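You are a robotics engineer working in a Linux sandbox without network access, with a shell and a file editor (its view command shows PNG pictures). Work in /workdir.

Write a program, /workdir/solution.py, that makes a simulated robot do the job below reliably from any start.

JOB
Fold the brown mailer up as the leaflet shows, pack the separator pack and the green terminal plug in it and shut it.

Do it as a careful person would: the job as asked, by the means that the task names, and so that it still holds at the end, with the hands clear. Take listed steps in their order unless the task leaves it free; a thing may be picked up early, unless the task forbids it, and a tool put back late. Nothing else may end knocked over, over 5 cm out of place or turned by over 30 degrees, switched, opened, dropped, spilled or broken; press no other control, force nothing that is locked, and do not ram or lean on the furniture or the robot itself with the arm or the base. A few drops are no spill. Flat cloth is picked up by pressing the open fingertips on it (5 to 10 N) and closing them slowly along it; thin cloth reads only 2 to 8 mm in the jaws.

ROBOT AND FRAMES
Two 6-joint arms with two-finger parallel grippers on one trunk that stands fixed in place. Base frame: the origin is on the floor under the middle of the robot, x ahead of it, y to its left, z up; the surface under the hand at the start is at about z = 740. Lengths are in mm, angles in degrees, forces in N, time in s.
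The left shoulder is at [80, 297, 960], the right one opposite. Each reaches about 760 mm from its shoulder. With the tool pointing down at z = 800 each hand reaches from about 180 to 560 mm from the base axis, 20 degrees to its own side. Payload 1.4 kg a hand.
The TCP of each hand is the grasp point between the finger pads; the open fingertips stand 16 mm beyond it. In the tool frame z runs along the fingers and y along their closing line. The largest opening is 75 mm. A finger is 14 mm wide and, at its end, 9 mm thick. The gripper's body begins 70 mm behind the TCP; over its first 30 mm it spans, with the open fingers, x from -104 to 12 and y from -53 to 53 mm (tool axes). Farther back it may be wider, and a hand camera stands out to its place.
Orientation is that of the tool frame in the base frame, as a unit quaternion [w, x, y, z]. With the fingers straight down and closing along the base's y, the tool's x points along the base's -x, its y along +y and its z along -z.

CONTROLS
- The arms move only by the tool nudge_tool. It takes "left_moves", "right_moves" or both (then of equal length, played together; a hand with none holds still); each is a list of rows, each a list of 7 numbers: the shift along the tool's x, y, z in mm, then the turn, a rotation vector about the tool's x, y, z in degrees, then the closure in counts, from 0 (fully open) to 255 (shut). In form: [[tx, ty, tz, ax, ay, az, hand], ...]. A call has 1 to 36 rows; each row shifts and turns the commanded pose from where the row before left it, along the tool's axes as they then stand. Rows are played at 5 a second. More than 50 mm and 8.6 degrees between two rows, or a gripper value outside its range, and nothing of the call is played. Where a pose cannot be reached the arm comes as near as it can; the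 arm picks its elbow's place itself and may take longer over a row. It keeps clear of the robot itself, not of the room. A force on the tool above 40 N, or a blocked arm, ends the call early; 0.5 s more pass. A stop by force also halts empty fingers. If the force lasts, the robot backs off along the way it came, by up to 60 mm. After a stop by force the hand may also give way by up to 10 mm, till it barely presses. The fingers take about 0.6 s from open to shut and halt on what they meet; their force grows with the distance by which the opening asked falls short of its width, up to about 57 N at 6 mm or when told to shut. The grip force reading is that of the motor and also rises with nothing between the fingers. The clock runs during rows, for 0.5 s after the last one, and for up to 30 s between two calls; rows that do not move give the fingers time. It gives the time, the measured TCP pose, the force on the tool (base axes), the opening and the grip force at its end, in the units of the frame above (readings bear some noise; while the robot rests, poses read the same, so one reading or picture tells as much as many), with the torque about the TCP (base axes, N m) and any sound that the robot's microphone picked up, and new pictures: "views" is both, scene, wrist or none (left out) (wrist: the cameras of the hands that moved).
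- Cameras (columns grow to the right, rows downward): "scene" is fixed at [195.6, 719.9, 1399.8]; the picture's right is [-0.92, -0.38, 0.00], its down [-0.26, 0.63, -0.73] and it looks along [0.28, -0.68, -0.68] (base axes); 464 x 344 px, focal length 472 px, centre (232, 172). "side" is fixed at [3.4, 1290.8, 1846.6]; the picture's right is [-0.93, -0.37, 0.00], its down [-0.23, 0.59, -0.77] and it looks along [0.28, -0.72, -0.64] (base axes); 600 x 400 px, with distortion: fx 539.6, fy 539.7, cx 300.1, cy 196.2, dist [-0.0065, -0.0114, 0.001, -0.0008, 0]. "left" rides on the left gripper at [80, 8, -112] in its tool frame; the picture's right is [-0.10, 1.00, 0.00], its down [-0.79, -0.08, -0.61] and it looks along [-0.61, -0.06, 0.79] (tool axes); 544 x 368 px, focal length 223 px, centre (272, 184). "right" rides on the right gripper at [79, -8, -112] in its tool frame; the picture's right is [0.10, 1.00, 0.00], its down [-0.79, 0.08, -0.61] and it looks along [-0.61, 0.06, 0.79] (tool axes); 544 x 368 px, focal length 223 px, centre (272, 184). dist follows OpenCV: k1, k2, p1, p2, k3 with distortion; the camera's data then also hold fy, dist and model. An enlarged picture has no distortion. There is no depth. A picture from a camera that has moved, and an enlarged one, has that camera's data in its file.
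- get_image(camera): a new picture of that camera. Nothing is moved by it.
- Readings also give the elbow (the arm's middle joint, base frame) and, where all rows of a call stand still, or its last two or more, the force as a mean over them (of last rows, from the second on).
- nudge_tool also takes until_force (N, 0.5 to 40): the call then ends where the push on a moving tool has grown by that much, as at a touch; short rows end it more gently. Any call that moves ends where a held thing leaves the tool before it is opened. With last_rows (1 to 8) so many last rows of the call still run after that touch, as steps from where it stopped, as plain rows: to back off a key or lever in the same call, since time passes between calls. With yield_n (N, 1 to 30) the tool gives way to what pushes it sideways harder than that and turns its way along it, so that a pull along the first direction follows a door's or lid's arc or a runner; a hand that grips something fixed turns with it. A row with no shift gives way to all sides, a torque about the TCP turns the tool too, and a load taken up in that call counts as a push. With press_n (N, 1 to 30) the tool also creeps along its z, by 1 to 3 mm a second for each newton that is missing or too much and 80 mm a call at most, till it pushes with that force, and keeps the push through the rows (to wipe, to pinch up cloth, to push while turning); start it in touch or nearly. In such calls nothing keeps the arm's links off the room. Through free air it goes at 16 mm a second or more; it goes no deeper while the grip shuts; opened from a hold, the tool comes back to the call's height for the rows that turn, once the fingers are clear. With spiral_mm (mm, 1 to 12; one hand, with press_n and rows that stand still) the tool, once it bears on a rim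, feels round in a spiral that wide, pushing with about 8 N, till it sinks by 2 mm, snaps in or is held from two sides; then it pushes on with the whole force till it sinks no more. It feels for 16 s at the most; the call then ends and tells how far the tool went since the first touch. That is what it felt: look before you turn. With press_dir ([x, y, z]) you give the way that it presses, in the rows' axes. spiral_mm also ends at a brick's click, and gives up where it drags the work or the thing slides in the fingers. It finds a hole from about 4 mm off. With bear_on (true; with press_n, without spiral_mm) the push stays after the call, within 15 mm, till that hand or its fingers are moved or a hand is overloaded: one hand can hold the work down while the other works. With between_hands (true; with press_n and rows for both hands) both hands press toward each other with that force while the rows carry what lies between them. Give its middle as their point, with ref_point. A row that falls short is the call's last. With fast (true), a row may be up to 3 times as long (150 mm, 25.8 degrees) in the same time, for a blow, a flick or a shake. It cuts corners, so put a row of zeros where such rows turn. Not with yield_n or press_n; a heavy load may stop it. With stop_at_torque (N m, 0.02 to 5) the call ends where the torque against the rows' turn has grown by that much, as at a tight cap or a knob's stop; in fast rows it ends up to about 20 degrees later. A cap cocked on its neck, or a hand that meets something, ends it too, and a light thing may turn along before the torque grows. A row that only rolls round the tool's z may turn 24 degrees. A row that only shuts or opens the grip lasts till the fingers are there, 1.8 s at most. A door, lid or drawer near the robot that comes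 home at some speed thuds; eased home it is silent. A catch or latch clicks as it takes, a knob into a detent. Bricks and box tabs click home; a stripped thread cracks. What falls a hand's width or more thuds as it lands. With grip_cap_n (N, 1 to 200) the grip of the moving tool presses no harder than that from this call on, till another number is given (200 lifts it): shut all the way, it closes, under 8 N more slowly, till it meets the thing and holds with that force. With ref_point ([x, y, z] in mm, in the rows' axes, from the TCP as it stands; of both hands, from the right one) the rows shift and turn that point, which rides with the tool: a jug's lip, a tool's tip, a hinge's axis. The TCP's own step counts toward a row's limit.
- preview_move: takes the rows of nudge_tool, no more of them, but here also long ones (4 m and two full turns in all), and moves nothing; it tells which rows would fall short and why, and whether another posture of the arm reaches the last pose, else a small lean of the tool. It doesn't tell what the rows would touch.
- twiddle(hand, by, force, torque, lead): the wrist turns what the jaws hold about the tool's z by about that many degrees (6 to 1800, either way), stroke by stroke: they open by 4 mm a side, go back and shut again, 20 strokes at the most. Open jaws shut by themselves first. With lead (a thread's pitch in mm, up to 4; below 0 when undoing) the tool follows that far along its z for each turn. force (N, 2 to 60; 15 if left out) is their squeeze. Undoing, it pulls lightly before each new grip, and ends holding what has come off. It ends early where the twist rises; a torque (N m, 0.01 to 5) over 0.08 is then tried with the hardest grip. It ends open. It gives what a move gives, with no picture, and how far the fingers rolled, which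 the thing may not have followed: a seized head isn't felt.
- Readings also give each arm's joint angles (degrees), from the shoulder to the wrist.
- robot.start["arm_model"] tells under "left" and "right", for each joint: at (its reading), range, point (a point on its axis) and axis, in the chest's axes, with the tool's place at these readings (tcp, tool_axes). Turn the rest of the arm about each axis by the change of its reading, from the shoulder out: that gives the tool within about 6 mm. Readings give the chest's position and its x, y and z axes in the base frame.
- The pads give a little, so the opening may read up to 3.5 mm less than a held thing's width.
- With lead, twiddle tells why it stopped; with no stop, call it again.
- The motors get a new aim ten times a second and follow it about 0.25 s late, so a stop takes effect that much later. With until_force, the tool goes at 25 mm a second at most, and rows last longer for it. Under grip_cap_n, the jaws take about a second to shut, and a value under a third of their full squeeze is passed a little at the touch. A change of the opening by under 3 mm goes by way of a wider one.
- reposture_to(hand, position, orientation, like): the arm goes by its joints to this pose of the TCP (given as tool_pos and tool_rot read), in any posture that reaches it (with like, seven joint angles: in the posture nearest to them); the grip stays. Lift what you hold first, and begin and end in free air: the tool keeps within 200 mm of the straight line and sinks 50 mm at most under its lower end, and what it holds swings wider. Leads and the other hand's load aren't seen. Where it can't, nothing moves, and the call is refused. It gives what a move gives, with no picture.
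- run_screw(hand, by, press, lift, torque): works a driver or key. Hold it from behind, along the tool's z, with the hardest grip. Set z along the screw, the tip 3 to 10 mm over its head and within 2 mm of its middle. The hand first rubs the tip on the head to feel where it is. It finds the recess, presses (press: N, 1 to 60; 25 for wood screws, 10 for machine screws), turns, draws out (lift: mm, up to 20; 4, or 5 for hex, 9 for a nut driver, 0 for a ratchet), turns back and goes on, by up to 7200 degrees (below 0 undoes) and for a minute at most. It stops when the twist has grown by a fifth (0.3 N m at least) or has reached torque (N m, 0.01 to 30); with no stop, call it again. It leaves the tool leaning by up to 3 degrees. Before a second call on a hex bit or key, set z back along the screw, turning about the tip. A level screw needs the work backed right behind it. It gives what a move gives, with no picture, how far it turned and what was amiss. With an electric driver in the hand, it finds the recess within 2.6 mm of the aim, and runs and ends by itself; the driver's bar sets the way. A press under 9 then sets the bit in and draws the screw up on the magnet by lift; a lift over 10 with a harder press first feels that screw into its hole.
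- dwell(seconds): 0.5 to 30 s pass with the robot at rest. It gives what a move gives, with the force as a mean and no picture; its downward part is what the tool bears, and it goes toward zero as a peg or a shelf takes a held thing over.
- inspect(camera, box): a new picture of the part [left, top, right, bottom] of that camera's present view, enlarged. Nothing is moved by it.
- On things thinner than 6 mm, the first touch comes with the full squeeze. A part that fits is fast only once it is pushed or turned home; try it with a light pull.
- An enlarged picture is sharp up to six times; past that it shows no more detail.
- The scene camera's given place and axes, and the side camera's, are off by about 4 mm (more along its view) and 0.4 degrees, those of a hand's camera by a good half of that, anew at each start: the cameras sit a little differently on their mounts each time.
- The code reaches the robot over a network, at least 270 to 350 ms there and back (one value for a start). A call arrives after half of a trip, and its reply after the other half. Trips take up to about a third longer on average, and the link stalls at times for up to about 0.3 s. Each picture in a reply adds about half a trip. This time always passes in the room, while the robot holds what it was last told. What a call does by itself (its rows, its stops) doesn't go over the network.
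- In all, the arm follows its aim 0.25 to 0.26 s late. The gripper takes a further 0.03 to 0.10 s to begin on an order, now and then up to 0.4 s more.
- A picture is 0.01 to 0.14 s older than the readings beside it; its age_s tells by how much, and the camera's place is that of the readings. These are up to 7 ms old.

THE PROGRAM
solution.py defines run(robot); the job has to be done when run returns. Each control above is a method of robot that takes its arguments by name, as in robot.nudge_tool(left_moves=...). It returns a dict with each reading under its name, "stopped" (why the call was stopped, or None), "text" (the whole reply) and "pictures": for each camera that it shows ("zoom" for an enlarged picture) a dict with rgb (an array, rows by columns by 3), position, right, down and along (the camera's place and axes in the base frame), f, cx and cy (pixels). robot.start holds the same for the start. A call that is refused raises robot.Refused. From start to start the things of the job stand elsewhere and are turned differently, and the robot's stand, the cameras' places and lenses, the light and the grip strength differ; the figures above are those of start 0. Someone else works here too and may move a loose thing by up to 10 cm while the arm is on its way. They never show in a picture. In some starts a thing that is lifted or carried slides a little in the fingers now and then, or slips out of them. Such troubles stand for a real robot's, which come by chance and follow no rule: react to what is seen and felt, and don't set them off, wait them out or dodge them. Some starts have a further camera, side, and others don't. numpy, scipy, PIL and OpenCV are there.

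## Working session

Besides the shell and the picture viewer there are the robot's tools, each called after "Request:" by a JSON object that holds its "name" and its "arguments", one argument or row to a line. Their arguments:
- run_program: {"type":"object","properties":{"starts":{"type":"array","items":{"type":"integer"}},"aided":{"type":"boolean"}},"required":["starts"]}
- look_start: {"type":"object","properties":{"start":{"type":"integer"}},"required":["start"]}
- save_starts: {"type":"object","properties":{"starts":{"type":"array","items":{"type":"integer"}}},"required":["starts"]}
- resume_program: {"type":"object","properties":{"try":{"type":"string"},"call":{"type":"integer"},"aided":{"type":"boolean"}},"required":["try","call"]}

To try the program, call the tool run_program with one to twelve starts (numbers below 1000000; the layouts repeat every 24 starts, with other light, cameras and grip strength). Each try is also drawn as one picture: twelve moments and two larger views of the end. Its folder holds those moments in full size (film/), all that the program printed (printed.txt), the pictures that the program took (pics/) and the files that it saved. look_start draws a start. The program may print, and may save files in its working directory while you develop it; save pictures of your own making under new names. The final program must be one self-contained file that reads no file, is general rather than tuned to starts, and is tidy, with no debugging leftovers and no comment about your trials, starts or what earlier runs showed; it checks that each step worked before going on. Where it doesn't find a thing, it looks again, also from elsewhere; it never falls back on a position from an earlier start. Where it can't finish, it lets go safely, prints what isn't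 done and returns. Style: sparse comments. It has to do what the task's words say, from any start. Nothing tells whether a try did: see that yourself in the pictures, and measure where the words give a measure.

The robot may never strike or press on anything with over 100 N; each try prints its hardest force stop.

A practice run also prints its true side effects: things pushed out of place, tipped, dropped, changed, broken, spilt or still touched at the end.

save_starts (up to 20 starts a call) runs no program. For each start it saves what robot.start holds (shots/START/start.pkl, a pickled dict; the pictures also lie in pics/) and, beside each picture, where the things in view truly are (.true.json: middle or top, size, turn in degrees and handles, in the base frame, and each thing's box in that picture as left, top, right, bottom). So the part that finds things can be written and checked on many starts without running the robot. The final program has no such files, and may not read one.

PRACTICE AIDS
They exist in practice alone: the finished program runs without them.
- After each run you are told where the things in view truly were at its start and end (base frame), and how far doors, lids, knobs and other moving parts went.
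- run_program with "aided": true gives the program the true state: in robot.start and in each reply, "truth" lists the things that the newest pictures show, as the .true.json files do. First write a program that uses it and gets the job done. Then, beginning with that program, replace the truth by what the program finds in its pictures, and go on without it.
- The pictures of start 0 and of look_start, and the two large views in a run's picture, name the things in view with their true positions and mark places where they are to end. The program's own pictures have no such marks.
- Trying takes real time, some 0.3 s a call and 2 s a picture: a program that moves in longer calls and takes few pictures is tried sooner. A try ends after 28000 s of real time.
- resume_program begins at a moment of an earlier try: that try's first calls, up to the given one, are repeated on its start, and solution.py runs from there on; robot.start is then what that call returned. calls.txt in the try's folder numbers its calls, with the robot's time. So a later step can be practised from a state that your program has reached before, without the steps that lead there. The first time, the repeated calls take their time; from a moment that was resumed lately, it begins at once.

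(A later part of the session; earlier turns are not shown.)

```bash
cd /workdir; sed -n 330,720p src/e_job.py
```

```text
        self.note("before")
        arms.go("left", on_front_wall(up, 0), step=15, wait=1)
        arms.go("left", Aim(grip=SHUT), wait=3)
        self.note("gripped")
        arms.go("right", Aim(grip=gap(36)), wait=1)
        arms.go("right", on_back_ear(start, "right", 0, 10, EAR_SPOT, 90))
        self.aside("right", out=260)
        arms.go("left", *[on_front_wall(tipped(blend(start, BEND_SPOT, t / 2), tilt * (1 - t)), 90 * t) for t in np.linspace(0, 1, 10)],
                *[on_front_wall(blend(start, BEND_SPOT, t), 90) for t in np.linspace(0.5, 1, 6)], wait=1)
        arms.go("left", Aim(force=-6 * UP), wait=2)
        self.box, self.angles["front wall"] = BEND_SPOT, 90
        self.box = BEND_SPOT.sub(0, BEND_SPOT.local(arms["left"].pose()[0])[1] + HALF_DEPTH + 1)
        self.watch("right")
        self.look("right", free=["back wall", "front wall"])
        spot = self.box.local(arms["left"].pose()[0])[::2]
        self.note("upright", spot)
        arms.go("left", *[on_front_wall(self.box, a, 0, spot)._replace(force=-3 * UP) for a in between(90, 148, 6)], wait=1)
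        self.note("over")
        arms.dwell(30)
        arms.dwell(10)
        arms.go("left", *[on_front_wall(self.box, a, 0, spot) for a in between(140, 90, 6)], Aim(force=-12 * UP), wait=1)
        self.look("right", scan={"back wall": (15, 55)}, free=["front wall"])

    def watch(self, hand):
        side = self.box.side(hand)
        self.arms.go(hand, Aim(side(190, -70, 130), side.tool(290, 25), OPEN, NONE), step=35, swing=True, wait=2)

    def turn_front_ear(self, hand, attitude):
        arms, side, name = self.arms, self.box.side(hand), hand + " front ear"
        corner = side.sub(83.4, -HALF_DEPTH - 35 * cos(self.angles["front wall"]))

        def behind(a, z=32, off=6):
            return Aim(corner(39 * cos(a) + off * sin(a), 39 * sin(a) - off * cos(a), z))
        for attempt in range(3):
            arms.go(hand, behind(0, 90, 18)._replace(R=side.tool(*attitude), grip=SHUT), swing=True)
            arms.go(hand, behind(0, off=18), wait=1)
            arms.go(hand, *map(behind, between(0, 155 + 7 * attempt)), wait=8 + 60 * attempt)
            self.note("over")
            arms.go(hand, *map(behind, between(150, 105)), behind(100, 50), behind(90, 75), Aim(side(190, -70, 110), side.tool(290, 25), OPEN), wait=1)
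            self.look(hand, scan={name: (0, 120)}, free=["front wall"])
            if self.angles[name] > 77:
                return
        raise Trouble(f"the {name} did not stay turned in")

    def raise_back(self):
        arms, spot = self.arms, (22, 24)
        self.hold("right", 122, 0, (255, 40, 345), 0, 6)
        arms.go("left", Aim(force=NONE), Aim(grip=gap(24)), wait=1)
        arms.go("left", on_front_wall(self.box, 90, 90))
        self.look("left", scan={"back wall": (15, 55)}, free=["front wall"])
        self.grip_back_ear("left", 48, spot)
        self.rise("right")
        self.aside("right", out=260)
        start, wall = self.box, self.angles["back wall"]
        arms.go("left", *[on_back_ear(blend(start, WORK_SPOT, t), "left", wall + (86 - wall) * t, 48, spot) for t in np.linspace(0, 1, 12)], wait=1)
        arms.go("left", on_back_ear(WORK_SPOT, "left", 88, 48, spot, ear=88)._replace(force=-12 * UP), wait=1)
        self.box = WORK_SPOT
        self.angles.update({"back wall": 88, "left back ear": 88})
        self.watch("right")
        self.look("right", free=["back wall", "lid", "right back ear", "front wall", "right front ear"])

    def roll_side(self, hand):
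        """Lifts the side with one finger, rolls the inner wall down between both, and presses the tabs home with the palm."""
        arms, side = self.arms, self.box.side(hand)

        def finger(x, z, width, tilt, lean=45, back=0):
            return Aim(side(x, lean - 17 + back, z) + side.R @ ry(tilt)[:, 0] * width / 2, side.tool(270, lean, first=ry(tilt)), gap(width), NONE)

        def pushing(outer, inner, width, tilt, depth):
            x, _, z = round_hinge(58.2, outer + inner, 6, depth)
            return finger(HALF_WIDTH + 65 * cos(outer) + x, max(65 * sin(outer) + z, 7), width, tilt)
        arms.heard = ""
        arms.go(hand, finger(225, 80, 0, 35), swing=True)
        arms.go(hand, finger(225, 18, 0, 35), finger(225, 7, 0, 35), wait=1)
        arms.go(hand, *[pushing(*a) for a in ((0, 22, 0, 35, 20), (0, 40, 0, 35, 20), (10, 40, 0, 35, 20), (22, 40, 0, 35, 20), (35, 40, 0, 30, 20),
                                               (50, 40, 0, 25, 20), (65, 42, 10, 25, 20), (80, 45, 35, 25, 20), (90, 50, 54, 25, 18))], step=10)
        self.note("up")
        arms.go(hand, pushing(90, 65, 54, 25, 16), pushing(90, 90, 52, 22, 14), finger(44, 48, 44, 14, 50), finger(47, 37, 41, 6, 55),
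                finger(48, 33, 40, 3, 57), step=10, wait=1, slippery=True)
        self.note("over")
        arms.settle(hand, tries=2)
        arms.go(hand, finger(59.5, 30, 30, 0, 57), finger(72.5, 27, 18, -3, 57), finger(80, 24, 10, -4, 57, 4), step=8, wait=3, slippery=True)
        self.note("narrow")
        for width, tilt, force in LOCKING_GRIPS:
            high, low = (finger(78 - tilt / 2, z, width, tilt, 57, 5) for z in (19, 11))
            stroke = [low._replace(force=-8 * UP)] * 5 + [low._replace(force=-force * UP)] * 7 + [high]
            arms.go(hand, *[aim._replace(at=low.R @ [0, 0, -88]) for aim in stroke], step=4, wait=2, slippery=True)
            self.note("pressed", width, force)
            if "click" in arms.heard:
                break
        arms.go(hand, finger(80, 20, 13, -4, 57, 4), finger(72, 32, 24, -2, 55), step=8, wait=2, slippery=True)
        self.angles.update({f"{hand} {name}": 90 for name in ("outer wall", "wall top", "inner wall", "front ear", "back ear")})
        if "click" not in arms.heard and not self.stays_up(hand):
            raise Trouble(f"the tabs of the {hand} wall did not go home")

    def stays_up(self, hand):
        """Whether a rolled side stands when it is let go."""
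        name = hand + " outer wall"
        self.leave_side(hand)
        self.watch(hand)
        self.look(hand, scan={name: (30, 95)})
        self.arms.go(hand, self.straddle(hand, 95, 24), swing=True)
        standing, self.angles[name] = self.angles[name] > 84, 90
        return standing

    def straddle(self, hand, z, width, lean=45):
        side = self.box.side(hand)
        return Aim(side(83.3, lean - 25, z), side.tool(270, lean), gap(width), NONE, NONE)

    def clamp_side(self, hand):
        self.arms.go(hand, self.straddle(hand, 30, 24), wait=1)
        self.arms.go(hand, Aim(grip=SHUT), wait=3)
        self.arms.go(hand, Aim(force=-13 * UP), wait=1)

    def leave_back_ear(self):
        self.arms.go("left", Aim(force=NONE), Aim(grip=gap(24)), wait=1)
        self.arms.go("left", on_back_ear(self.box, "left", 88, 40, (22, 24), 85))
        self.watch("left")
        self.look("left", free=["back wall", "lid", "left back ear", "front wall"])

    def carry(self, hand, goal):
        """Slides the mailer to a spot with the hand that holds it."""
        start, (p, R) = self.box, self.arms[hand].pose()
        aim = self.arms[hand].aim
        spot = np.r_[start.local(p)[:2], aim.p[2] - TABLE]
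        frames = [blend(start, goal, t) for t in np.linspace(0, 1, 8)[1:]]
        self.arms.go(hand, *[Aim(f(*spot), f.R @ start.R.T @ aim.R, force=-2 * UP) for f in frames], wait=1)
        self.arms.settle(hand)
        self.box = goal

    def leave_side(self, hand):
        self.arms.go(hand, Aim(force=NONE), Aim(grip=gap(24)), wait=1, slippery=True)
        self.arms.go(hand, self.straddle(hand, 95, 24))

    def clamp_lid(self, hand):
        """Pinches the lid from above, across the tuck's crease."""
        arms = self.arms
        arms.go(hand, on_lid(self.box, hand, self.angles, spot=(108, 236))._replace(grip=gap(50)), swing=True, wait=2)
        self.look(*HANDS, free=["back wall", "lid", "tuck flap"])
        arms.go(hand, *[on_lid(self.box, hand, self.angles, spot=spot) for spot in ((100, 236), (60, 226), (40, 203))], step=15, wait=1)
        arms.settle(hand)
        arms.go(hand, Aim(grip=SHUT), wait=3)
        arms.go(hand, Aim(force=-5 * UP), wait=1)
        self.note("clamped")

    def leave_lid(self, hand):
        self.arms.go(hand, Aim(grip=gap(40), force=NONE), wait=2)
        self.arms.go(hand, *[on_lid(self.box, hand, self.angles, spot=spot) for spot in ((60, 228), (108, 238))])

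    def fold_wing(self, hand):
        arms, side, name = self.arms, self.box.side(hand), hand + " lid wing"

        def behind(a, up=0, off=6):
            t = min(a / 100, 1)
            wing = unfold(side, {**self.angles, "right lid wing": a})["right lid wing"]
            return Aim(wing(77.8 + 39, 178 + up, -off), side.tool(270, 22 + 20 * t, 345 - 60 * t), SHUT)
        for attempt in range(3):
            start = max(self.angles.get(name, 0) - 15, 0)
            arms.go(hand, behind(start, 50, 20), swing=True)
            arms.go(hand, behind(start, off=20), wait=1)
            arms.go(hand, *map(behind, between(start, 174 + 5 * attempt)), wait=1)
            arms.insist(hand, 6)
            arms.dwell(5 + 10 * attempt)
            self.note("over")
            arms.go(hand, *map(behind, between(165, 70)), behind(60, off=20), wait=1)
            self.watch_lid(hand)
            self.look(hand, scan={name: (0, 120)}, free=["lid"])
            if self.angles[name] > 87:
                return
        raise Trouble(f"the {name} did not stay folded")

    def watch_lid(self, hand):
        side = self.box.side(hand)
        self.arms.go(hand, Aim(side(170, -50, 190), side.tool(300, 45), OPEN, NONE), step=35, swing=True, wait=2)

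    def watch_front(self):
        self.arms.go("right", Aim(self.box(90, -185, 165), self.box.tool(295, 45), OPEN, NONE), step=35, swing=True, wait=2)

    def bend_tuck(self):
        """Turns the mailer by its lid, then creases the tuck and draws the lid half down by it."""
        arms = self.arms
        self.carry("left", TUCK_SPOT)
        arms.go("left", Aim(grip=gap(24)), wait=2)
        self.watch_front()
        self.look("right", free=["back wall", "lid", "tuck flap"])

        def on(lid, tuck, press=0, out=0):
            return on_lid(self.box, "left", posed(self.angles, lid, tuck), out, "tuck flap", (30, 242))._replace(force=-press * UP)
        lid = self.lid_tilt()
        arms.go("left", on(lid, 0), wait=1)
        arms.settle("left")
        arms.go("left", Aim(grip=SHUT), wait=3)
        most = next((a for a in range(102, 70, -3) if arms.reaches("left", on(lid, a + 1, 7))), 70)
        arms.go("left", *[on(lid, a, 6) for a in between(0, most, 6)], wait=1)
        arms.dwell(15)
        self.note("turned", most)
        most = next((a for a in range(56, 35, -3) if arms.reaches("left", on(a + 1, 40, 2))), 35)
        arms.go("left", *[on(lid, a, 3) for a in between(80, 55, 6)], *[on(a, 55 - 15 * a / most, max(4 - a / 10, 1)) for a in between(lid, most, 5)], wait=1)
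        arms.dwell(15)
        self.note("lowered", most)
        arms.go("left", on(most - 12, 47), on(25, 53), Aim(), Aim(grip=gap(44)), step=12, wait=2)
        arms.go("left", on(25, 53, out=75))
        self.angles = posed(self.angles, 25, 53)
        self.note("free")

    def lid_tilt(self):
        return self.angles["lid"] + self.angles["back wall"] - 90

    def tuck_tip(self):
        return self.box.local(unfold(self.box, self.angles)["tuck flap"](0, 272, 0))

    def look_at_lid(self):
        self.arms.go("left", Aim(self.box(-130, 0, 225), self.box.tool(180, 40), OPEN, NONE), swing=True, wait=2)
        self.watch_front()
        _, share = self.look(*HANDS, scan={"lid": (0, 100), "tuck flap": (30, 100)}, free=["back wall"])
        if self.lid_tilt() > 80:
            # The edges of a lid that is nearly shut are easily mixed up with the walls'.
            seen, self.angles = (self.box, self.angles), posed({**self.angles, "back wall": 86}, 90, 85)
            if self.look(*HANDS, free=["back wall", "lid"])[1] < share:
                self.box, self.angles = seen

    def steer(self, lid, tuck):
        """Moves the fingertip on the tuck by as much as the seen angles are off the wanted ones."""
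        arms, wanted = self.arms, posed(self.angles, lid, tuck)
        shift = on_tuck(self.box, wanted).p - on_tuck(self.box, self.angles).p
        arms.go("right", Aim(arms["right"].pose()[0] + shift, force=None), step=5, wait=1)
        for hand in HANDS:
            arms.insist(hand)
        self.angles = wanted
        self.look("right", scan={name: (wanted[name] - 15, wanted[name] + 15) for name in ("lid", "tuck flap")})
        self.note(lid, tuck, self.tuck_tip(), arms["left"].aim.force @ self.box.R, arms["right"].aim.force @ self.box.R)

    def tuck_in(self, pressing):
        """One fingertip backs the mailer; the other bends the tuck and steers it in behind the front wall."""
        arms = self.arms
        arms.go("left", Aim(self.box(-70, 100, 150), self.box.tool(180, 42, 150), SHUT), Aim(self.box(4, 82, 50)), wait=1)
        arms.go("left", Aim(self.box(4, 58, 48)), step=6, wait=1)
        arms.settle("left")
        self.look(*HANDS, free=["back wall", "lid", "tuck flap"])
        arms.go("right", on_tuck(self.box, self.angles, 35), on_tuck(self.box, self.angles, 5), wait=1)
        arms.settle("right")
        arms.go("right", on_tuck(self.box, self.angles), wait=1)
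        lid = max(self.lid_tilt() + 2, 44)
        self.steer(lid, self.angles["tuck flap"] + 10)
        self.steer(lid, 88)
        for _ in range(4):
            self.steer(lid + 2, 110)
            if self.tuck_tip()[1] > -47:
                self.steer(62, 109)
                self.steer(72, 101)
                if pressing:
                    return self.press_home()
                break
        arms.move({"right": [on_tuck(self.box, self.angles, 12), Aim(self.box(0, -80, 120), force=NONE)], "left": [Aim(force=NONE)]}, step=6, wait=2)
        arms.go("left", Aim(self.box(-10, 85, 60)), Aim(self.box(-90, 90, 170)))

    def press_home(self):
        """While one fingertip holds the tuck through the notch, the other comes round and presses the lid down."""
        arms = self.arms
        arms.move({"right": [Aim(arms["right"].pose()[0], force=self.box.R @ [0, 2, -6])], "left": [Aim(force=NONE)]}, wait=2)
        self.note("held")
        arms.go("left", Aim(self.box(0, 78, 54)), Aim(self.box(-12, 72, 125), self.box.tool(180, 42, 135)), Aim(self.box(-25, 15, 112)), wait=1)
        self.look("right", scan={"lid": (45, 95)})
        self.note("round")
        if self.lid_tilt() > 66:
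            arms.go("left", Aim(self.box(-25, 15, 80)), Aim(self.box(-25, 15, 69), force=-3 * UP), step=6, wait=2)
            self.note("pressed")
        arms.go("right", Aim(force=NONE), Aim(self.box(0, -75, 70)), Aim(self.box(0, -100, 110)), step=8, wait=2)
        self.note("right off")
        arms.go("left", Aim(force=NONE), Aim(self.box(-25, 15, 80)), Aim(self.box(-90, 30, 190)))

    def press_flush(self, inset):
        """Presses the lid with one fingertip till the other lands on the side wall's top."""
        arms, x = self.arms, 74 - inset
        arms.go("right", Aim(self.box(x, -25, 135), self.box.tool(270, 30), gap(10)), Aim(self.box(x, -25, 95)), wait=1)
        arms.settle("right", tries=2)
        arms.go("right", Aim(self.box(x, -25, 62), force=-6 * UP), step=5, wait=3)
        self.note("flush", self.box.local(arms["right"].pose()[0]))
        self.rise("right", 45)

    def square_up(self):
        """Presses the front and back walls in against their springing."""
        arms, box = self.arms, self.box
        arms.move({"left": [Aim(box(-70, 100, 150), box.tool(180, 42, 150), SHUT), Aim(box(4, 82, 48))],
                   "right": [Aim(box(40, -95, 110), box.tool(270, 42), SHUT), Aim(box(4, -80, 36))]}, wait=1)
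        arms.move({"left": [Aim(box(4, 62, 48))], "right": [Aim(box(4, -61, 36))]}, step=6, wait=1)
        arms.move({"left": [Aim(box(4, 56, 48), force=box.R @ [0, -5, 0])], "right": [Aim(box(4, -57, 36), force=box.R @ [0, 5, 0])]}, step=3, wait=2)
        self.note("squeezed")
        arms.dwell(20)
        arms.move({"left": [Aim(box(4, 62, 48), force=NONE), Aim(box(-10, 85, 60))], "right": [Aim(box(4, -62, 36), force=NONE), Aim(box(4, -85, 48))]}, step=6, wait=1)
        self.note("squared")
        arms.move({"left": [Aim(box(-90, 90, 170))], "right": [Aim(box(30, -120, 130))]})

    def shut(self):
        presses, flush = 0, False
        self.arms.go("left", Aim(self.box(-140, -50, 215)))
        for attempt in range(12):
            self.look_at_lid()
            if flush and self.lid_tilt() > 88:
                return
            flush = self.lid_tilt() > 66
            if flush:
                self.press_flush(2 * presses)
                self.square_up()
                presses += 1
            else:
                self.tuck_in(pressing=attempt % 3 < 2)
        raise Trouble("the lid would not stay shut")

    def lay_out(self):
        self.aside(*HANDS)
        self.find_flat(*HANDS)
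        self.slide()

    def lift_flaps(self):
        for hand in HANDS:
            self.hold(OTHER[hand], 125, 0, (0, 30), flat=True)
            self.pry(hand, hand + " inner wall", 5, -15, 17)
            self.pry(hand, hand + " back ear", 80, 22, 13)
            self.rise(OTHER[hand])
            self.aside(*HANDS)

    def crease_back_ears(self):
        for hand in HANDS[::-1]:
            self.hold(OTHER[hand], 48, 5, (0, 20))
            self.crease(hand, hand + " back ear", 84, 178)
            self.rise(OTHER[hand])
            self.aside(*HANDS)

    def raise_walls(self):
        self.tip_back()
        self.raise_front()
        self.turn_front_ear("right", (255, 56, 347))
        self.raise_back()

    def lock_sides(self):
        self.roll_side("right")
        self.clamp_side("right")
        self.leave_back_ear()
        self.turn_front_ear("left", (270, 22, 275))
        self.roll_side("left")
        self.leave_side("left")
        self.watch_lid("left")
        self.look("left", free=["back wall", "lid"])
        self.carry("right", PACK_SPOT)
        self.leave_side("right")
        self.watch_lid("right")
        self.look(*HANDS, free=["back wall", "lid"])

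    def fold_wings(self):
        for hand in HANDS:
            self.watch_lid(hand)
        self.clamp_lid("right")
        self.fold_wing("left")
        self.leave_lid("right")
        self.watch_lid("right")
        self.clamp_lid("left")
        self.fold_wing("right")

    def note(self, *a):
        pass


STAGES = ((Job.survey, "find the mailer"), (Job.clear_table, "make room"), (Job.lay_out, "lay the blank out"),
          (Job.lift_flaps, "lift the flaps' edges"), (Job.crease_back_ears, "crease the back ears"),
          (Job.raise_walls, "raise the front and back walls"), (Job.lock_sides, "roll and lock the sides"),
          (Job.pack, "pack the separator pack and the plug"), (Job.fold_wings, "fold the wings"),
          (Job.bend_tuck, "fold the tuck"), (Job.shut, "shut the lid"))


def run(robot):
    job = Job(robot)
    for i, (stage, _) in enumerate(STAGES):
        try:
            stage(job)
        except (Trouble, robot.Refused) as trouble:
            for hand in HANDS:
                with suppress(Trouble, robot.Refused):
                    job.release(hand)
            print(f"Stopped because {trouble}. Not done:", "; ".join(name for _, name in STAGES[i:]))
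            return
    print("The mailer is folded, packed and shut.")
```

```bash
cd /workdir; cat tools/lg.sh tools/ov.py tools/mont.py; tools/lg.sh 082_start41 pack tuck 220; ls runs/082_start41/pics | awk -F_ '$1>=620 && $1<=720' | tr '\n' ' '
```

```text
# lg.sh run from to : log between marks
sed -n "/MARK $2 /,/MARK $3 /p" /workdir/runs/$1/log.txt | grep -v ITEM | sed 's/, 74[12]\]/]/; s/np.float64//g; s/  */ /g; s/\[ /[/g; s/ \]/]/g' | cut -c1-${4:-190}
# overlay of saved looks: ov.py run n n n ...
exec(open('/workdir/dev.py').read())
def load(run,n):
    raw,before,k,after,T=pickle.load(open(glob.glob(f'/workdir/runs/{run}*/look{int(n):03d}.pkl')[0],'rb')); V=[]
    for pic,o,R in raw: v=View(pic); v.camera=v.nominal=Frame(o,R); v.rgb=pic['rgb']; V.append(v)
    return V,(Frame(*before[:2]),before[2]),k,(Frame(*after[:2]),after[2]),T
def overlay(v,box,ang,sc=1.4,tag=''):
    im=cv2.resize(v.rgb,None,fx=sc,fy=sc,interpolation=cv2.INTER_CUBIC); sh=Shape(box,ang)
    n,px,nr,ol=sh.edges(v); m=match(v,sh,3); ok=set(m[0][np.abs(misfit(v,sh,m))<1.4])
    for i,p,o in zip(n,px,ol): cv2.circle(im,tuple(((p+.5)*sc).astype(int)),1,((0,120,255),(0,200,0),(255,255,0))[o] if i in ok else (255,0,0),-1)
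    cv2.putText(im,str(tag),(5,20),0,.7,(255,0,0),2); return im
def grid(ims,cols=2):
    while len(ims)%cols: ims.append(ims[0]*0)
    cv2.imwrite('/workdir/view/a.png',np.vstack([np.hstack(ims[i:i+cols]) for i in range(0,len(ims),cols)])[...,::-1])
def relook(run,n,M=None,shift=(0,0,0),**kw):
    V,b,k,a,T=load(run,n); J=Job.__new__(Job); J.box,J.angles=b[0].sub(*shift),b[1]; J.views=lambda *h:V; k={**k,**kw}; out=J.look(**k); e=''; r={'truth':list(T.values())}
    if M and 'brown mailer' in T: F=M(r); e=f"err{F.local(J.box.origin)[:2]} {wrap(azimuth(J.box.R[:,0])-azimuth(F.R[:,0])):.1f}"
    print(n,out[0],f'{out[1]:.2f}',e,' '.join(f"{short(n)}={J.angles.get(n,0):.1f}/{T.get(n,{}).get('now','?')}" for n in [*k.get('scan',()),*k.get('free',())])); return V,J
def mapof(run): return unplain(pickle.load(open(glob.glob(f'/workdir/runs/{run}*/mark_*.pkl')[0],'rb'))[0])['M']
if __name__=='__main__' and len(sys.argv)>2:
    ims=[]
    for n in sys.argv[2:]:
        V,b,k,a,T=load(sys.argv[1],n); track(V,*a); ims+=[overlay(v,*a,tag=n) for v in V]
    grid(ims)
import sys,glob,numpy as np,cv2
from PIL import Image
# mont.py out cols scale files...
out,cols,sc=sys.argv[1],int(sys.argv[2]),float(sys.argv[3]); fs=sys.argv[4:]
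W,H=int(464*sc),int(344*sc); ims=[]
for f in fs:
    im=np.array(Image.open(f).convert('RGB').resize((W,H),Image.LANCZOS))
    cv2.putText(im,f.split('/')[-1][:-4],(4,14),0,0.5,(255,0,0),1); ims.append(im)
while len(ims)%cols: ims.append(ims[0]*0)
Image.fromarray(np.vstack([np.hstack(ims[i:i+cols]) for i in range(0,len(ims),cols)])).save(out)
MARK pack call 555 t 829.5
L29 lr 613 0.81 err[-1.8 -0.6] 0.4 | bw=87 l=0 tf=-3 | ([401, -2], -89, 0) lwt=86
 clamped ([401, -1], -89, 0) bw=87 fw=87 lwt=86 w 74.8 1.3 er[0.7 1. -0.6] F[-0.2 -2.1 4.8]
 over ([404, -4, 743], -91, 2) bw=87 llw=161 lwt=86 w 0.0 1.3 el[-0.8 -2.8 -1.7] F[-2.7 -4.4 0.] er[4. 5.3 -0.9] F[0.8 1.6 5.]
L30 l 360 0.86 err[-1.9 0.2] 0.7 | llw=98 l=-1 | ([404, -5], -91, 1) bw=87 fw=87 llw=96 lwt=86
L31 lr 588 0.86 err[-2.4 -1.3] 0.1 | bw=85 l=1 tf=0 | ([404, -5], -91, 0) bw=87 llw=96 lwt=86
 clamped ([404, -4], -91, 0) bw=87 fw=87 llw=96 lwt=86 w 1.2 74.9 el[-1.2 -1.2 -3.1] F[-0.4 2.6 4.7]
 over ([406, -2, 745], -89, 4) bw=86 llw=96 lwt=86 l=2 rlw=162 w 1.3 0.0 el[-5.1 3.5 -3.6] F[-1.6 2.5 3.2] er[-0.6 -2.7 -1.4] F[3.4 -4.5 0.6]
L32 r 376 0.81 err[-2.1 -4.] -0.6 | rlw=93 l=-0 | ([406, -2], -89, 0) bw=86 fw=87 llw=96 lwt=86 rlw=96
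MARK wings call 622 t 933.3
L33 r 255 0.67 err[-9.7 -3.1] 2.8 | bw=89 l=-2 tf=0 | ([484, -74], -39, 0) bw=86 fw=87 llw=96 lwt=86 rlw=96
 turned 96 ([563, 41, 775], -38, 33) bw=86 fw=87 llw=96 lwt=86 l=49 rlw=96 tf=15 w 0.8 75.1 el[-6.4 3.3 -23.9] F[-3.3 0.8 3.]
 lowered 47 ([553, 14, 792], -37, 73) bw=86 fw=87 llw=96 lwt=86 l=20 rlw=96 w 0.8 75.1 el[-4.1 0.9 -3.9] F[-3.5 2.4 1.7]
 free ([575, 30], -38, 0) fw=87 llw=96 lwt=86 l=25 rlw=96 w 44.7 75.1 el[1.9 -4.7 -6.2] F[0.3 1.3 -3.2]
MARK tuck call 656 t 1007.0
629_scene.json 629_scene.png 634_left.json 634_left.png 643_left.json 643_left.png 644_right.json 644_right.png 654_scene.json 654_scene.png 665_scene.json 665_scene.png 670_right.json 670_right.png 680_right.json 680_right.png 693_scene.json 693_scene.png 700_scene.json 700_scene.png 705_scene.json 705_scene.png 712_left.json 712_left.png 713_right.json 713_right.png 714_left.json 714_left.png 715_right.json 715_right.png 
```

```bash
cd /workdir; P=runs/082_start41/pics; python3 tools/mont.py view/b.png 2 1.5 $P/665_scene.png $P/693_scene.png $P/700_scene.png $P/705_scene.png; python3 tools/ov.py 082_start41 32 33; sed -n 615,660p runs/082_start41/calls.txt | cut -c1-200
```

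```text
615 919.5 s nudge_tool
616 925.3 s dwell
617 925.7 s get_image
618 926.4 s preview_move
619 930.2 s nudge_tool
620 930.6 s preview_move
621 933.3 s nudge_tool
622 933.7 s get_image
623 934.9 s preview_move
624 939.0 s nudge_tool
625 940.0 s nudge_tool
626 941.1 s nudge_tool
627 942.2 s nudge_tool
628 942.6 s preview_move
629 944.1 s nudge_tool
630 944.5 s preview_move
631 948.8 s nudge_tool
632 949.2 s get_image
633 950.0 s preview_move
634 951.5 s nudge_tool
635 952.6 s nudge_tool
636 953.7 s nudge_tool
637 954.8 s nudge_tool
638 955.2 s preview_move
639 956.8 s nudge_tool
640 957.2 s preview_move
641 957.7 s preview_move
642 962.6 s nudge_tool
643 978.5 s dwell
644 978.8 s get_image
645 979.4 s preview_move
646 979.8 s preview_move
647 980.1 s preview_move
648 980.6 s preview_move
649 985.7 s nudge_tool
650 1001.5 s dwell
651 1001.9 s get_image
652 1002.5 s preview_move
653 1005.2 s nudge_tool
654 1005.6 s preview_move
655 1007.0 s nudge_tool
656 1007.4 s get_image
657 1008.0 s preview_move
658 1009.5 s nudge_tool
659 1009.9 s preview_move
660 1014.0 s nudge_tool
```

View /workdir/view/b.png

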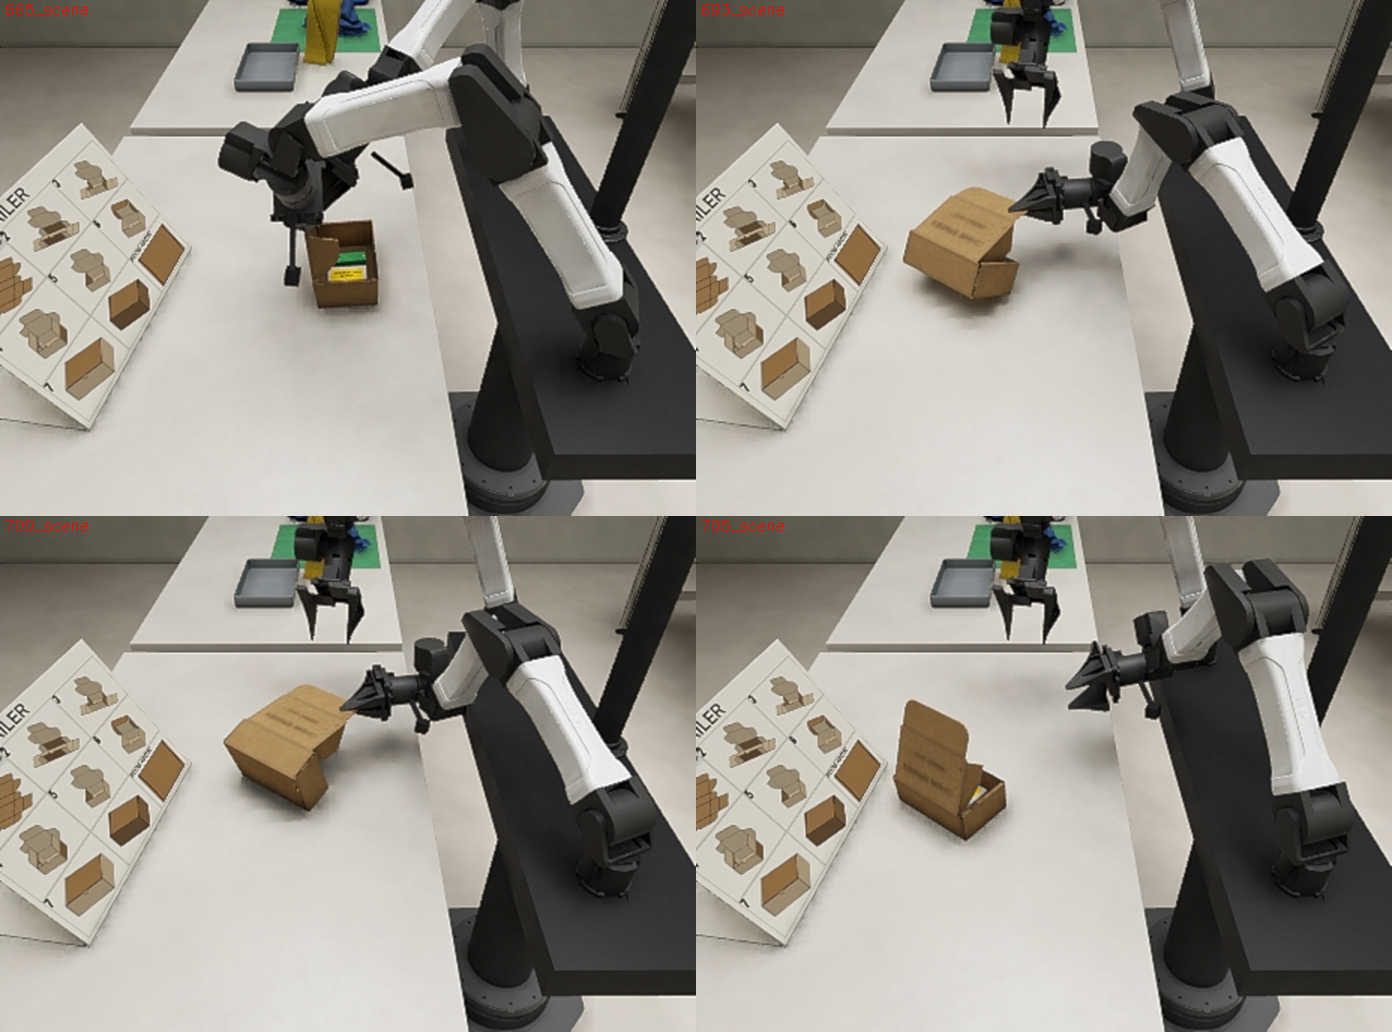

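View /workdir/view/a.png

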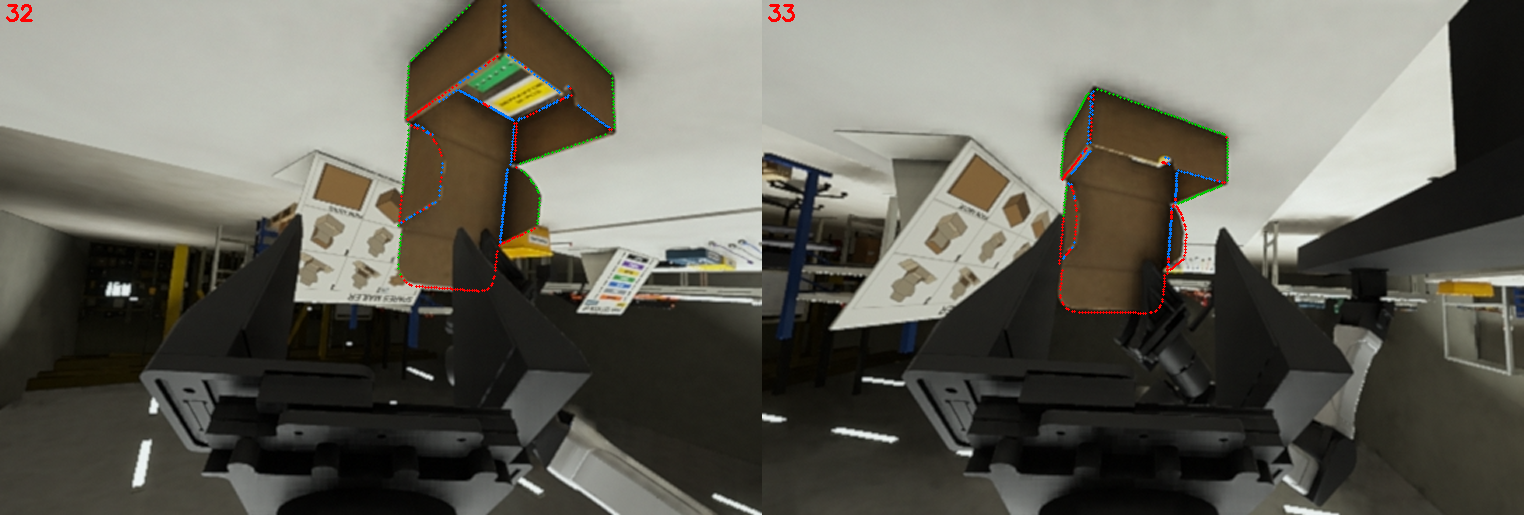

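```bash
cd /workdir; for d in runs/080_start* runs/082_start*; do r=$(basename $d); echo -n "$r "; tools/lg.sh $r wings tuck 220 | grep -E "^L|turned|lowered|free" | sed -E 's/ (fw|llw|rlw|lwt|rwt)=[-0-9]+//g; s/ w [0-9.]+ [0-9.]+//; s/^L[0-9]+ r //' | tr '\n' ';' | cut -c1-330; echo; done
```

```text
080_start24 283 0.67 err[-11.5 -0.6] 1.7 | bw=80 l=7 tf=-7 | ([477, -93], -41, 0) bw=86; turned 96 ([488, -91], -41, 0) bw=86 l=7 tf=92 el[1.3 -2.6 -0.7] F[-0.7 -0.1 6.3]; lowered 44 ([487, -93], -40, 0) bw=86 l=50 tf=40 el[-1.3 0. -0.7] F[-2.6 2.8 2.4]; free ([485, -95], -41, 0) bw=86 l=28 tf=51 el[4.8 -6.9 -0.] F[4.8 -3.3 -2.2];

080_start25 281 0.67 err[-3.4 -1.7] 1.4 | bw=81 l=5 tf=-8 | ([480, -64], -38, 0) bw=86; turned 99 ([483, -66, 747], -37, 6) bw=85 l=11 tf=95 el[1.2 -0.5 -0.1] F[-0.2 -0.3 5.7]; lowered 53 ([481, -66], -37, 0) bw=85 l=59 tf=39 el[-0.7 -1.9 -0.5] F[-3. 2.8 2.2]; free ([482, -68], -37, 0) bw=85 l=29 tf=56 el[2. -3.2 -2.8] F[2.5 -0.9 -2.4];

080_start26 262 0.68 err[-4.8 -1.9] 1.3 | bw=82 l=4 tf=0 | ([458, -86], -40, 0) bw=86; turned 99 ([461, -86, 743], -40, 2) bw=86 l=8 tf=94 el[0.8 -3.1 -1.9] F[-0.1 -0.6 6.9]; lowered 44 ([460, -87], -40, 0) bw=86 l=49 tf=40 el[-1.7 0.1 -1.6] F[-3. 2.1 3.1]; free ([458, -91], -40, 0) l=28 tf=52 el[1.1 -4.2 -2.5] F[0.8 0.1 -2.];

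080_start31 273 0.66 err[-6.8 -1.8] 0.2 | bw=82 l=10 tf=-3 | ([466, -112], -43, 0) bw=85; turned 90 ([464, -114], -44, 0) bw=85 l=9 tf=88 el[-0. -1.9 0.] F[-1.1 0.4 6.7]; lowered 41 ([463, -115], -44, 0) bw=85 l=47 tf=40 el[-0.8 -1.3 0.1] F[-2.6 1.2 3.5]; free ([464, -115], -43, 0) l=27 tf=50 el[2.5 -4.5 -3.5] F[4.4 -4.4 -3.1];

080_start33 338 0.86 err[-7.8 1.] 0.9 | bw=83 l=0 tf=-6 | ([487, -79], -38, 0) bw=85; turned 99 ([490, -79, 747], -38, 6) bw=85 l=10 tf=94 el[0. -2. -0.9] F[-0.4 -1.2 6.7]; lowered 53 ([488, -80], -38, 0) bw=85 l=59 tf=40 el[-2.6 -2.7 0.3] F[-2. 2.1 4.1]; free ([490, -82], -38, 0) bw=85 l=30 tf=56 el[3.2 -4.1 -1.4] F[2.8 -1.4 -2.2];

080_start35 
080_start37 
080_start38 347 0.84 err[-9.4 0.5] 0.5 | bw=82 l=3 tf=-12 | ([477, -84], -39, 0) bw=85; turned 99 ([480, -83, 746], -40, 5) bw=85 l=10 tf=94 el[1.5 -3.1 -1.4] F[-1.4 0.7 5.8]; lowered 44 ([479, -84], -39, 0) bw=85 l=48 tf=42 el[-0.2 -2.1 1.4] F[-3.6 2. 4.]; free ([478, -86], -40, 0) bw=85 l=27 tf=53 el[3. -6.8 -2.5] F[4.3 -2.9 -2.8];

080_start40 273 0.66 err[-3.7 -0.8] 1.1 | bw=79 l=8 tf=-6 | ([460, -83], -39, 0) bw=86; turned 99 ([465, -81, 743], -39, 2) bw=86 l=8 tf=94 el[0.5 -0.6 -0.1] F[-1.9 0.1 6.6]; lowered 44 ([462, -84], -39, 0) bw=86 l=49 tf=40 el[-0.8 0.7 -0.1] F[-3.1 1.8 4.4]; free ([459, -88], -40, 0) bw=86 l=27 tf=53 el[1.7 -3.2 -2.5] F[2.6 -0.6 -2.6];

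080_start43 330 0.86 err[-4.2 -3.5] -0.2 | bw=80 l=5 tf=-4 | ([474, -87], -40, 0) bw=85; turned 99 ([475, -90, 752], -41, 12) bw=85 l=16 tf=95 el[-0.5 -0.1 -0.] F[-2.5 0.7 7.3]; lowered 44 ([475, -90], -42, 0) bw=85 l=52 tf=38 el[-1.5 -3.3 0.2] F[-2.4 0.1 3.2]; free ([477, -88], -42, 0) bw=85 l=30 tf=51 el[2.4 -5.4 -1.1] F[4.2 -3.1 -2.2];

080_start45 280 0.72 err[-3.6 -2.1] 0.1 | bw=81 l=9 tf=-2 | ([468, -65], -38, 0) bw=86; turned 93 ([469, -67], -39, 0) bw=86 l=3 tf=94 el[0.7 -0.2 -2.4] F[-1.4 0.6 6.2]; lowered 53 ([468, -70], -38, 0) bw=86 l=47 tf=49 el[1.4 4.2 12.9] F[-3.2 1.8 5.6]; free ([467, -73], -39, 0) l=21 tf=56 el[4.2 -0.8 5.2] F[4.7 -2.7 -1.7];

080_start47 265 0.66 err[-6.6 -1.4] 1.6 | bw=89 l=-7 tf=-9 | ([483, -84], -39, 0) bw=85; turned 102 ([483, -90, 752], -39, 12) bw=85 l=17 tf=94 el[0.4 -1.6 -2.6] F[-1.8 0.5 6.3]; lowered 44 ([482, -93], -38, 0) bw=85 l=50 tf=41 el[-1.2 -1.5 1.1] F[-3.1 1.4 2.9]; free ([482, -93], -39, 0) bw=85 l=28 tf=51 el[1.2 -5. -4.8] F[1.2 -0.6 -2.5];

082_start27 263 0.66 err[-4.2 -1.3] 0.8 | bw=78 l=10 tf=2 | ([483, -93], -41, 0) bw=87; turned 93 ([492, -92], -43, 0) bw=86 l=7 tf=89 el[1.2 -1.4 0.7] F[-0.6 0.1 6.1]; lowered 44 ([489, -95], -42, 0) bw=86 l=50 tf=40 el[-0.9 -0.7 1.2] F[-3.3 1.6 2.8]; free ([487, -100], -43, 0) bw=86 l=28 tf=52 el[2. -4.1 -5.2] F[4.6 -3. -2.6];

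082_start28 293 0.69 err[-5.4 0.1] 0.7 | bw=80 l=2 tf=-5 | ([483, -93], -40, 0) bw=85; turned 99 ([484, -95, 753], -41, 13) bw=85 l=12 tf=97 el[1.1 -0.3 0.4] F[-0.6 0.7 6.6]; lowered 44 ([486, -94], -41, 0) bw=85 liw=94 l=51 tf=39 el[-0. -4. 2.9] F[-2.6 1.1 3.5]; free ([490, -89], -40, 0) bw=85 liw=94 l=29 tf=50 el[2.2 -3.5 -4.1] F[4.2 -3.3

082_start29 358 0.86 err[-5.1 -3.] 0.2 | bw=83 l=4 tf=-12 | ([458, -93], -41, 0) bw=87; turned 99 ([462, -92], -42, 1) bw=86 l=6 tf=95 el[0.3 -1.3 -2.5] F[-1.8 -0.5 7.1]; lowered 44 ([459, -95], -41, 0) bw=86 l=49 tf=40 el[-1. 0.3 -1.1] F[-3.6 2. 2.7]; free ([456, -101], -42, 0) l=27 tf=53 el[3.9 -6.1 -1.3] F[4.4 -2.9 -2.6];

082_start30 341 0.85 err[-3.8 -0.5] -0.8 | bw=85 l=-0 tf=-5 | ([467, -79], -39, 0) bw=86; turned 99 ([466, -79], -41, 1) bw=86 l=3 tf=96 el[1.5 -0.9 -1.6] F[0.2 -0.4 6.5]; lowered 44 ([464, -81], -40, 0) bw=86 l=49 tf=40 el[-1. -1.5 -2.3] F[-2.9 1. 2.]; free ([463, -82], -40, 0) bw=86 l=28 tf=53 el[3.2 -4.6 -0.6] F[4. -3.4 -2.9];

082_start32 325 0.76 err[-3.9 -1.7] -0.4 | bw=82 l=5 tf=-5 | ([468, -70], -39, 0) bw=87; turned 99 ([470, -71], -41, 1) bw=87 l=4 tf=97 el[1.4 -1.6 -1.9] F[-1.6 0.5 6.8]; lowered 44 ([468, -73], -41, 0) bw=87 l=48 tf=41 el[-1.6 -1.3 0.7] F[-2.4 1. 3.1]; free ([469, -73], -41, 0) l=26 tf=53 el[3.1 -4.8 -1.4] F[4.2 -2.4 -3.3];

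082_start34 311 0.77 err[-10.1 -2.6] 1.0 | bw=80 l=3 tf=-7 | ([475, -70], -39, 0) bw=86; turned 99 ([478, -70, 749], -39, 8) bw=85 l=11 tf=93 el[1.8 -2.3 0.2] F[-1.6 0.6 7.3]; lowered 44 ([478, -70], -38, 0) bw=85 l=51 tf=39 el[0.1 -1.9 -0.8] F[-3.5 1.7 2.5]; free ([479, -69], -38, 0) bw=85 l=29 tf=52 el[2.3 -3.8 -1.7] F[2.6 -2.3 -3.5];

082_start36 337 0.87 err[-3.7 -0.7] 0.0 | bw=84 l=2 tf=0 | ([456, -82], -39, 0) bw=87; turned 99 ([456, -81], -41, 0) bw=86 l=3 tf=97 el[0.7 -1.6 -1.4] F[0.1 -0.4 6.9]; lowered 44 ([453, -84], -40, 0) bw=86 l=47 tf=41 el[-1.4 -1.4 0.6] F[-3.3 0.9 3.]; free ([452, -87], -41, 0) l=26 tf=54 el[0.9 -3.5 -3.] F[3.4 -1.5 -2.2];

082_start39 260 0.66 err[-7.7 -1.2] 2.1 | bw=79 l=10 tf=2 | ([485, -71], -39, 0) bw=86; turned 93 ([489, -71], -38, 0) bw=86 l=4 tf=93 el[2. -3.3 0.3] F[-1.1 0.6 7.2]; lowered 50 ([487, -71], -38, 0) bw=86 l=56 tf=40 el[-1.6 -3.3 1.] F[-3.5 1.2 4.1]; free ([490, -70], -38, 0) bw=86 l=31 tf=54 el[0.5 -5. -0.5] F[4.1 -2.4 -2.7];

082_start41 255 0.67 err[-9.7 -3.1] 2.8 | bw=89 l=-2 tf=0 | ([484, -74], -39, 0) bw=86; turned 96 ([563, 41, 775], -38, 33) bw=86 l=49 tf=15 el[-6.4 3.3 -23.9] F[-3.3 0.8 3.]; lowered 47 ([553, 14, 792], -37, 73) bw=86 l=20 el[-4.1 0.9 -3.9] F[-3.5 2.4 1.7]; free ([575, 30], -38, 0) l=25 el[1.9 -4.7 -6.2] F[0.3 1.3 -3.2];

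082_start42 303 0.77 err[-6.7 -1.1] 1.7 | bw=87 l=-2 tf=-1 | ([472, -67], -38, 0) bw=86; turned 99 ([475, -67, 743], -38, 2) bw=85 l=8 tf=93 el[0.8 -1.8 -0.4] F[-1.1 0.6 7.]; lowered 53 ([471, -73], -37, 0) bw=85 l=53 tf=43 el[-0.6 4.8 9.5] F[-3.9 1. 4.1]; free ([471, -75], -37, 0) bw=85 l=29 tf=55 el[1.6 -3.2 -4.7] F[-0.2 1.9 -2.9];

082_start44 288 0.72 err[-8.1 -5.3] 1.9 | bw=89 l=-6 tf=-2 | ([470, -93], -42, 0) bw=86; turned 99 ([472, -95], -40, 2) bw=85 l=6 tf=93 el[1.9 -0.9 -0.2] F[-1.5 -0.3 7.1]; lowered 44 ([468, -97], -39, 0) bw=85 l=50 tf=39 el[-0.5 1.3 -1.3] F[-2.9 2.2 2.4]; free ([467, -98], -40, 0) bw=85 l=28 tf=51 el[3.3 -4.4 -0.5] F[2. -0.8 -2.3];

082_start46 256 0.67 err[-4.7 -0.5] -0.4 | bw=80 l=4 tf=4 | ([485, -76], -39, 0) bw=86; turned 99 ([481, -79, 747], -40, 7) bw=86 tf=103 el[0.1 3.3 -1.4] F[-0.5 0.1 6.9]; lowered 47 ([484, -77], -41, 0) bw=86 l=52 tf=40 el[-0.8 -3.1 1.2] F[-3. 1.8 3.8]; free ([487, -75], -40, 0) bw=86 l=30 tf=53 el[2.9 -3.4 -1.8] F[4.7 -2.4 -2.7];
```

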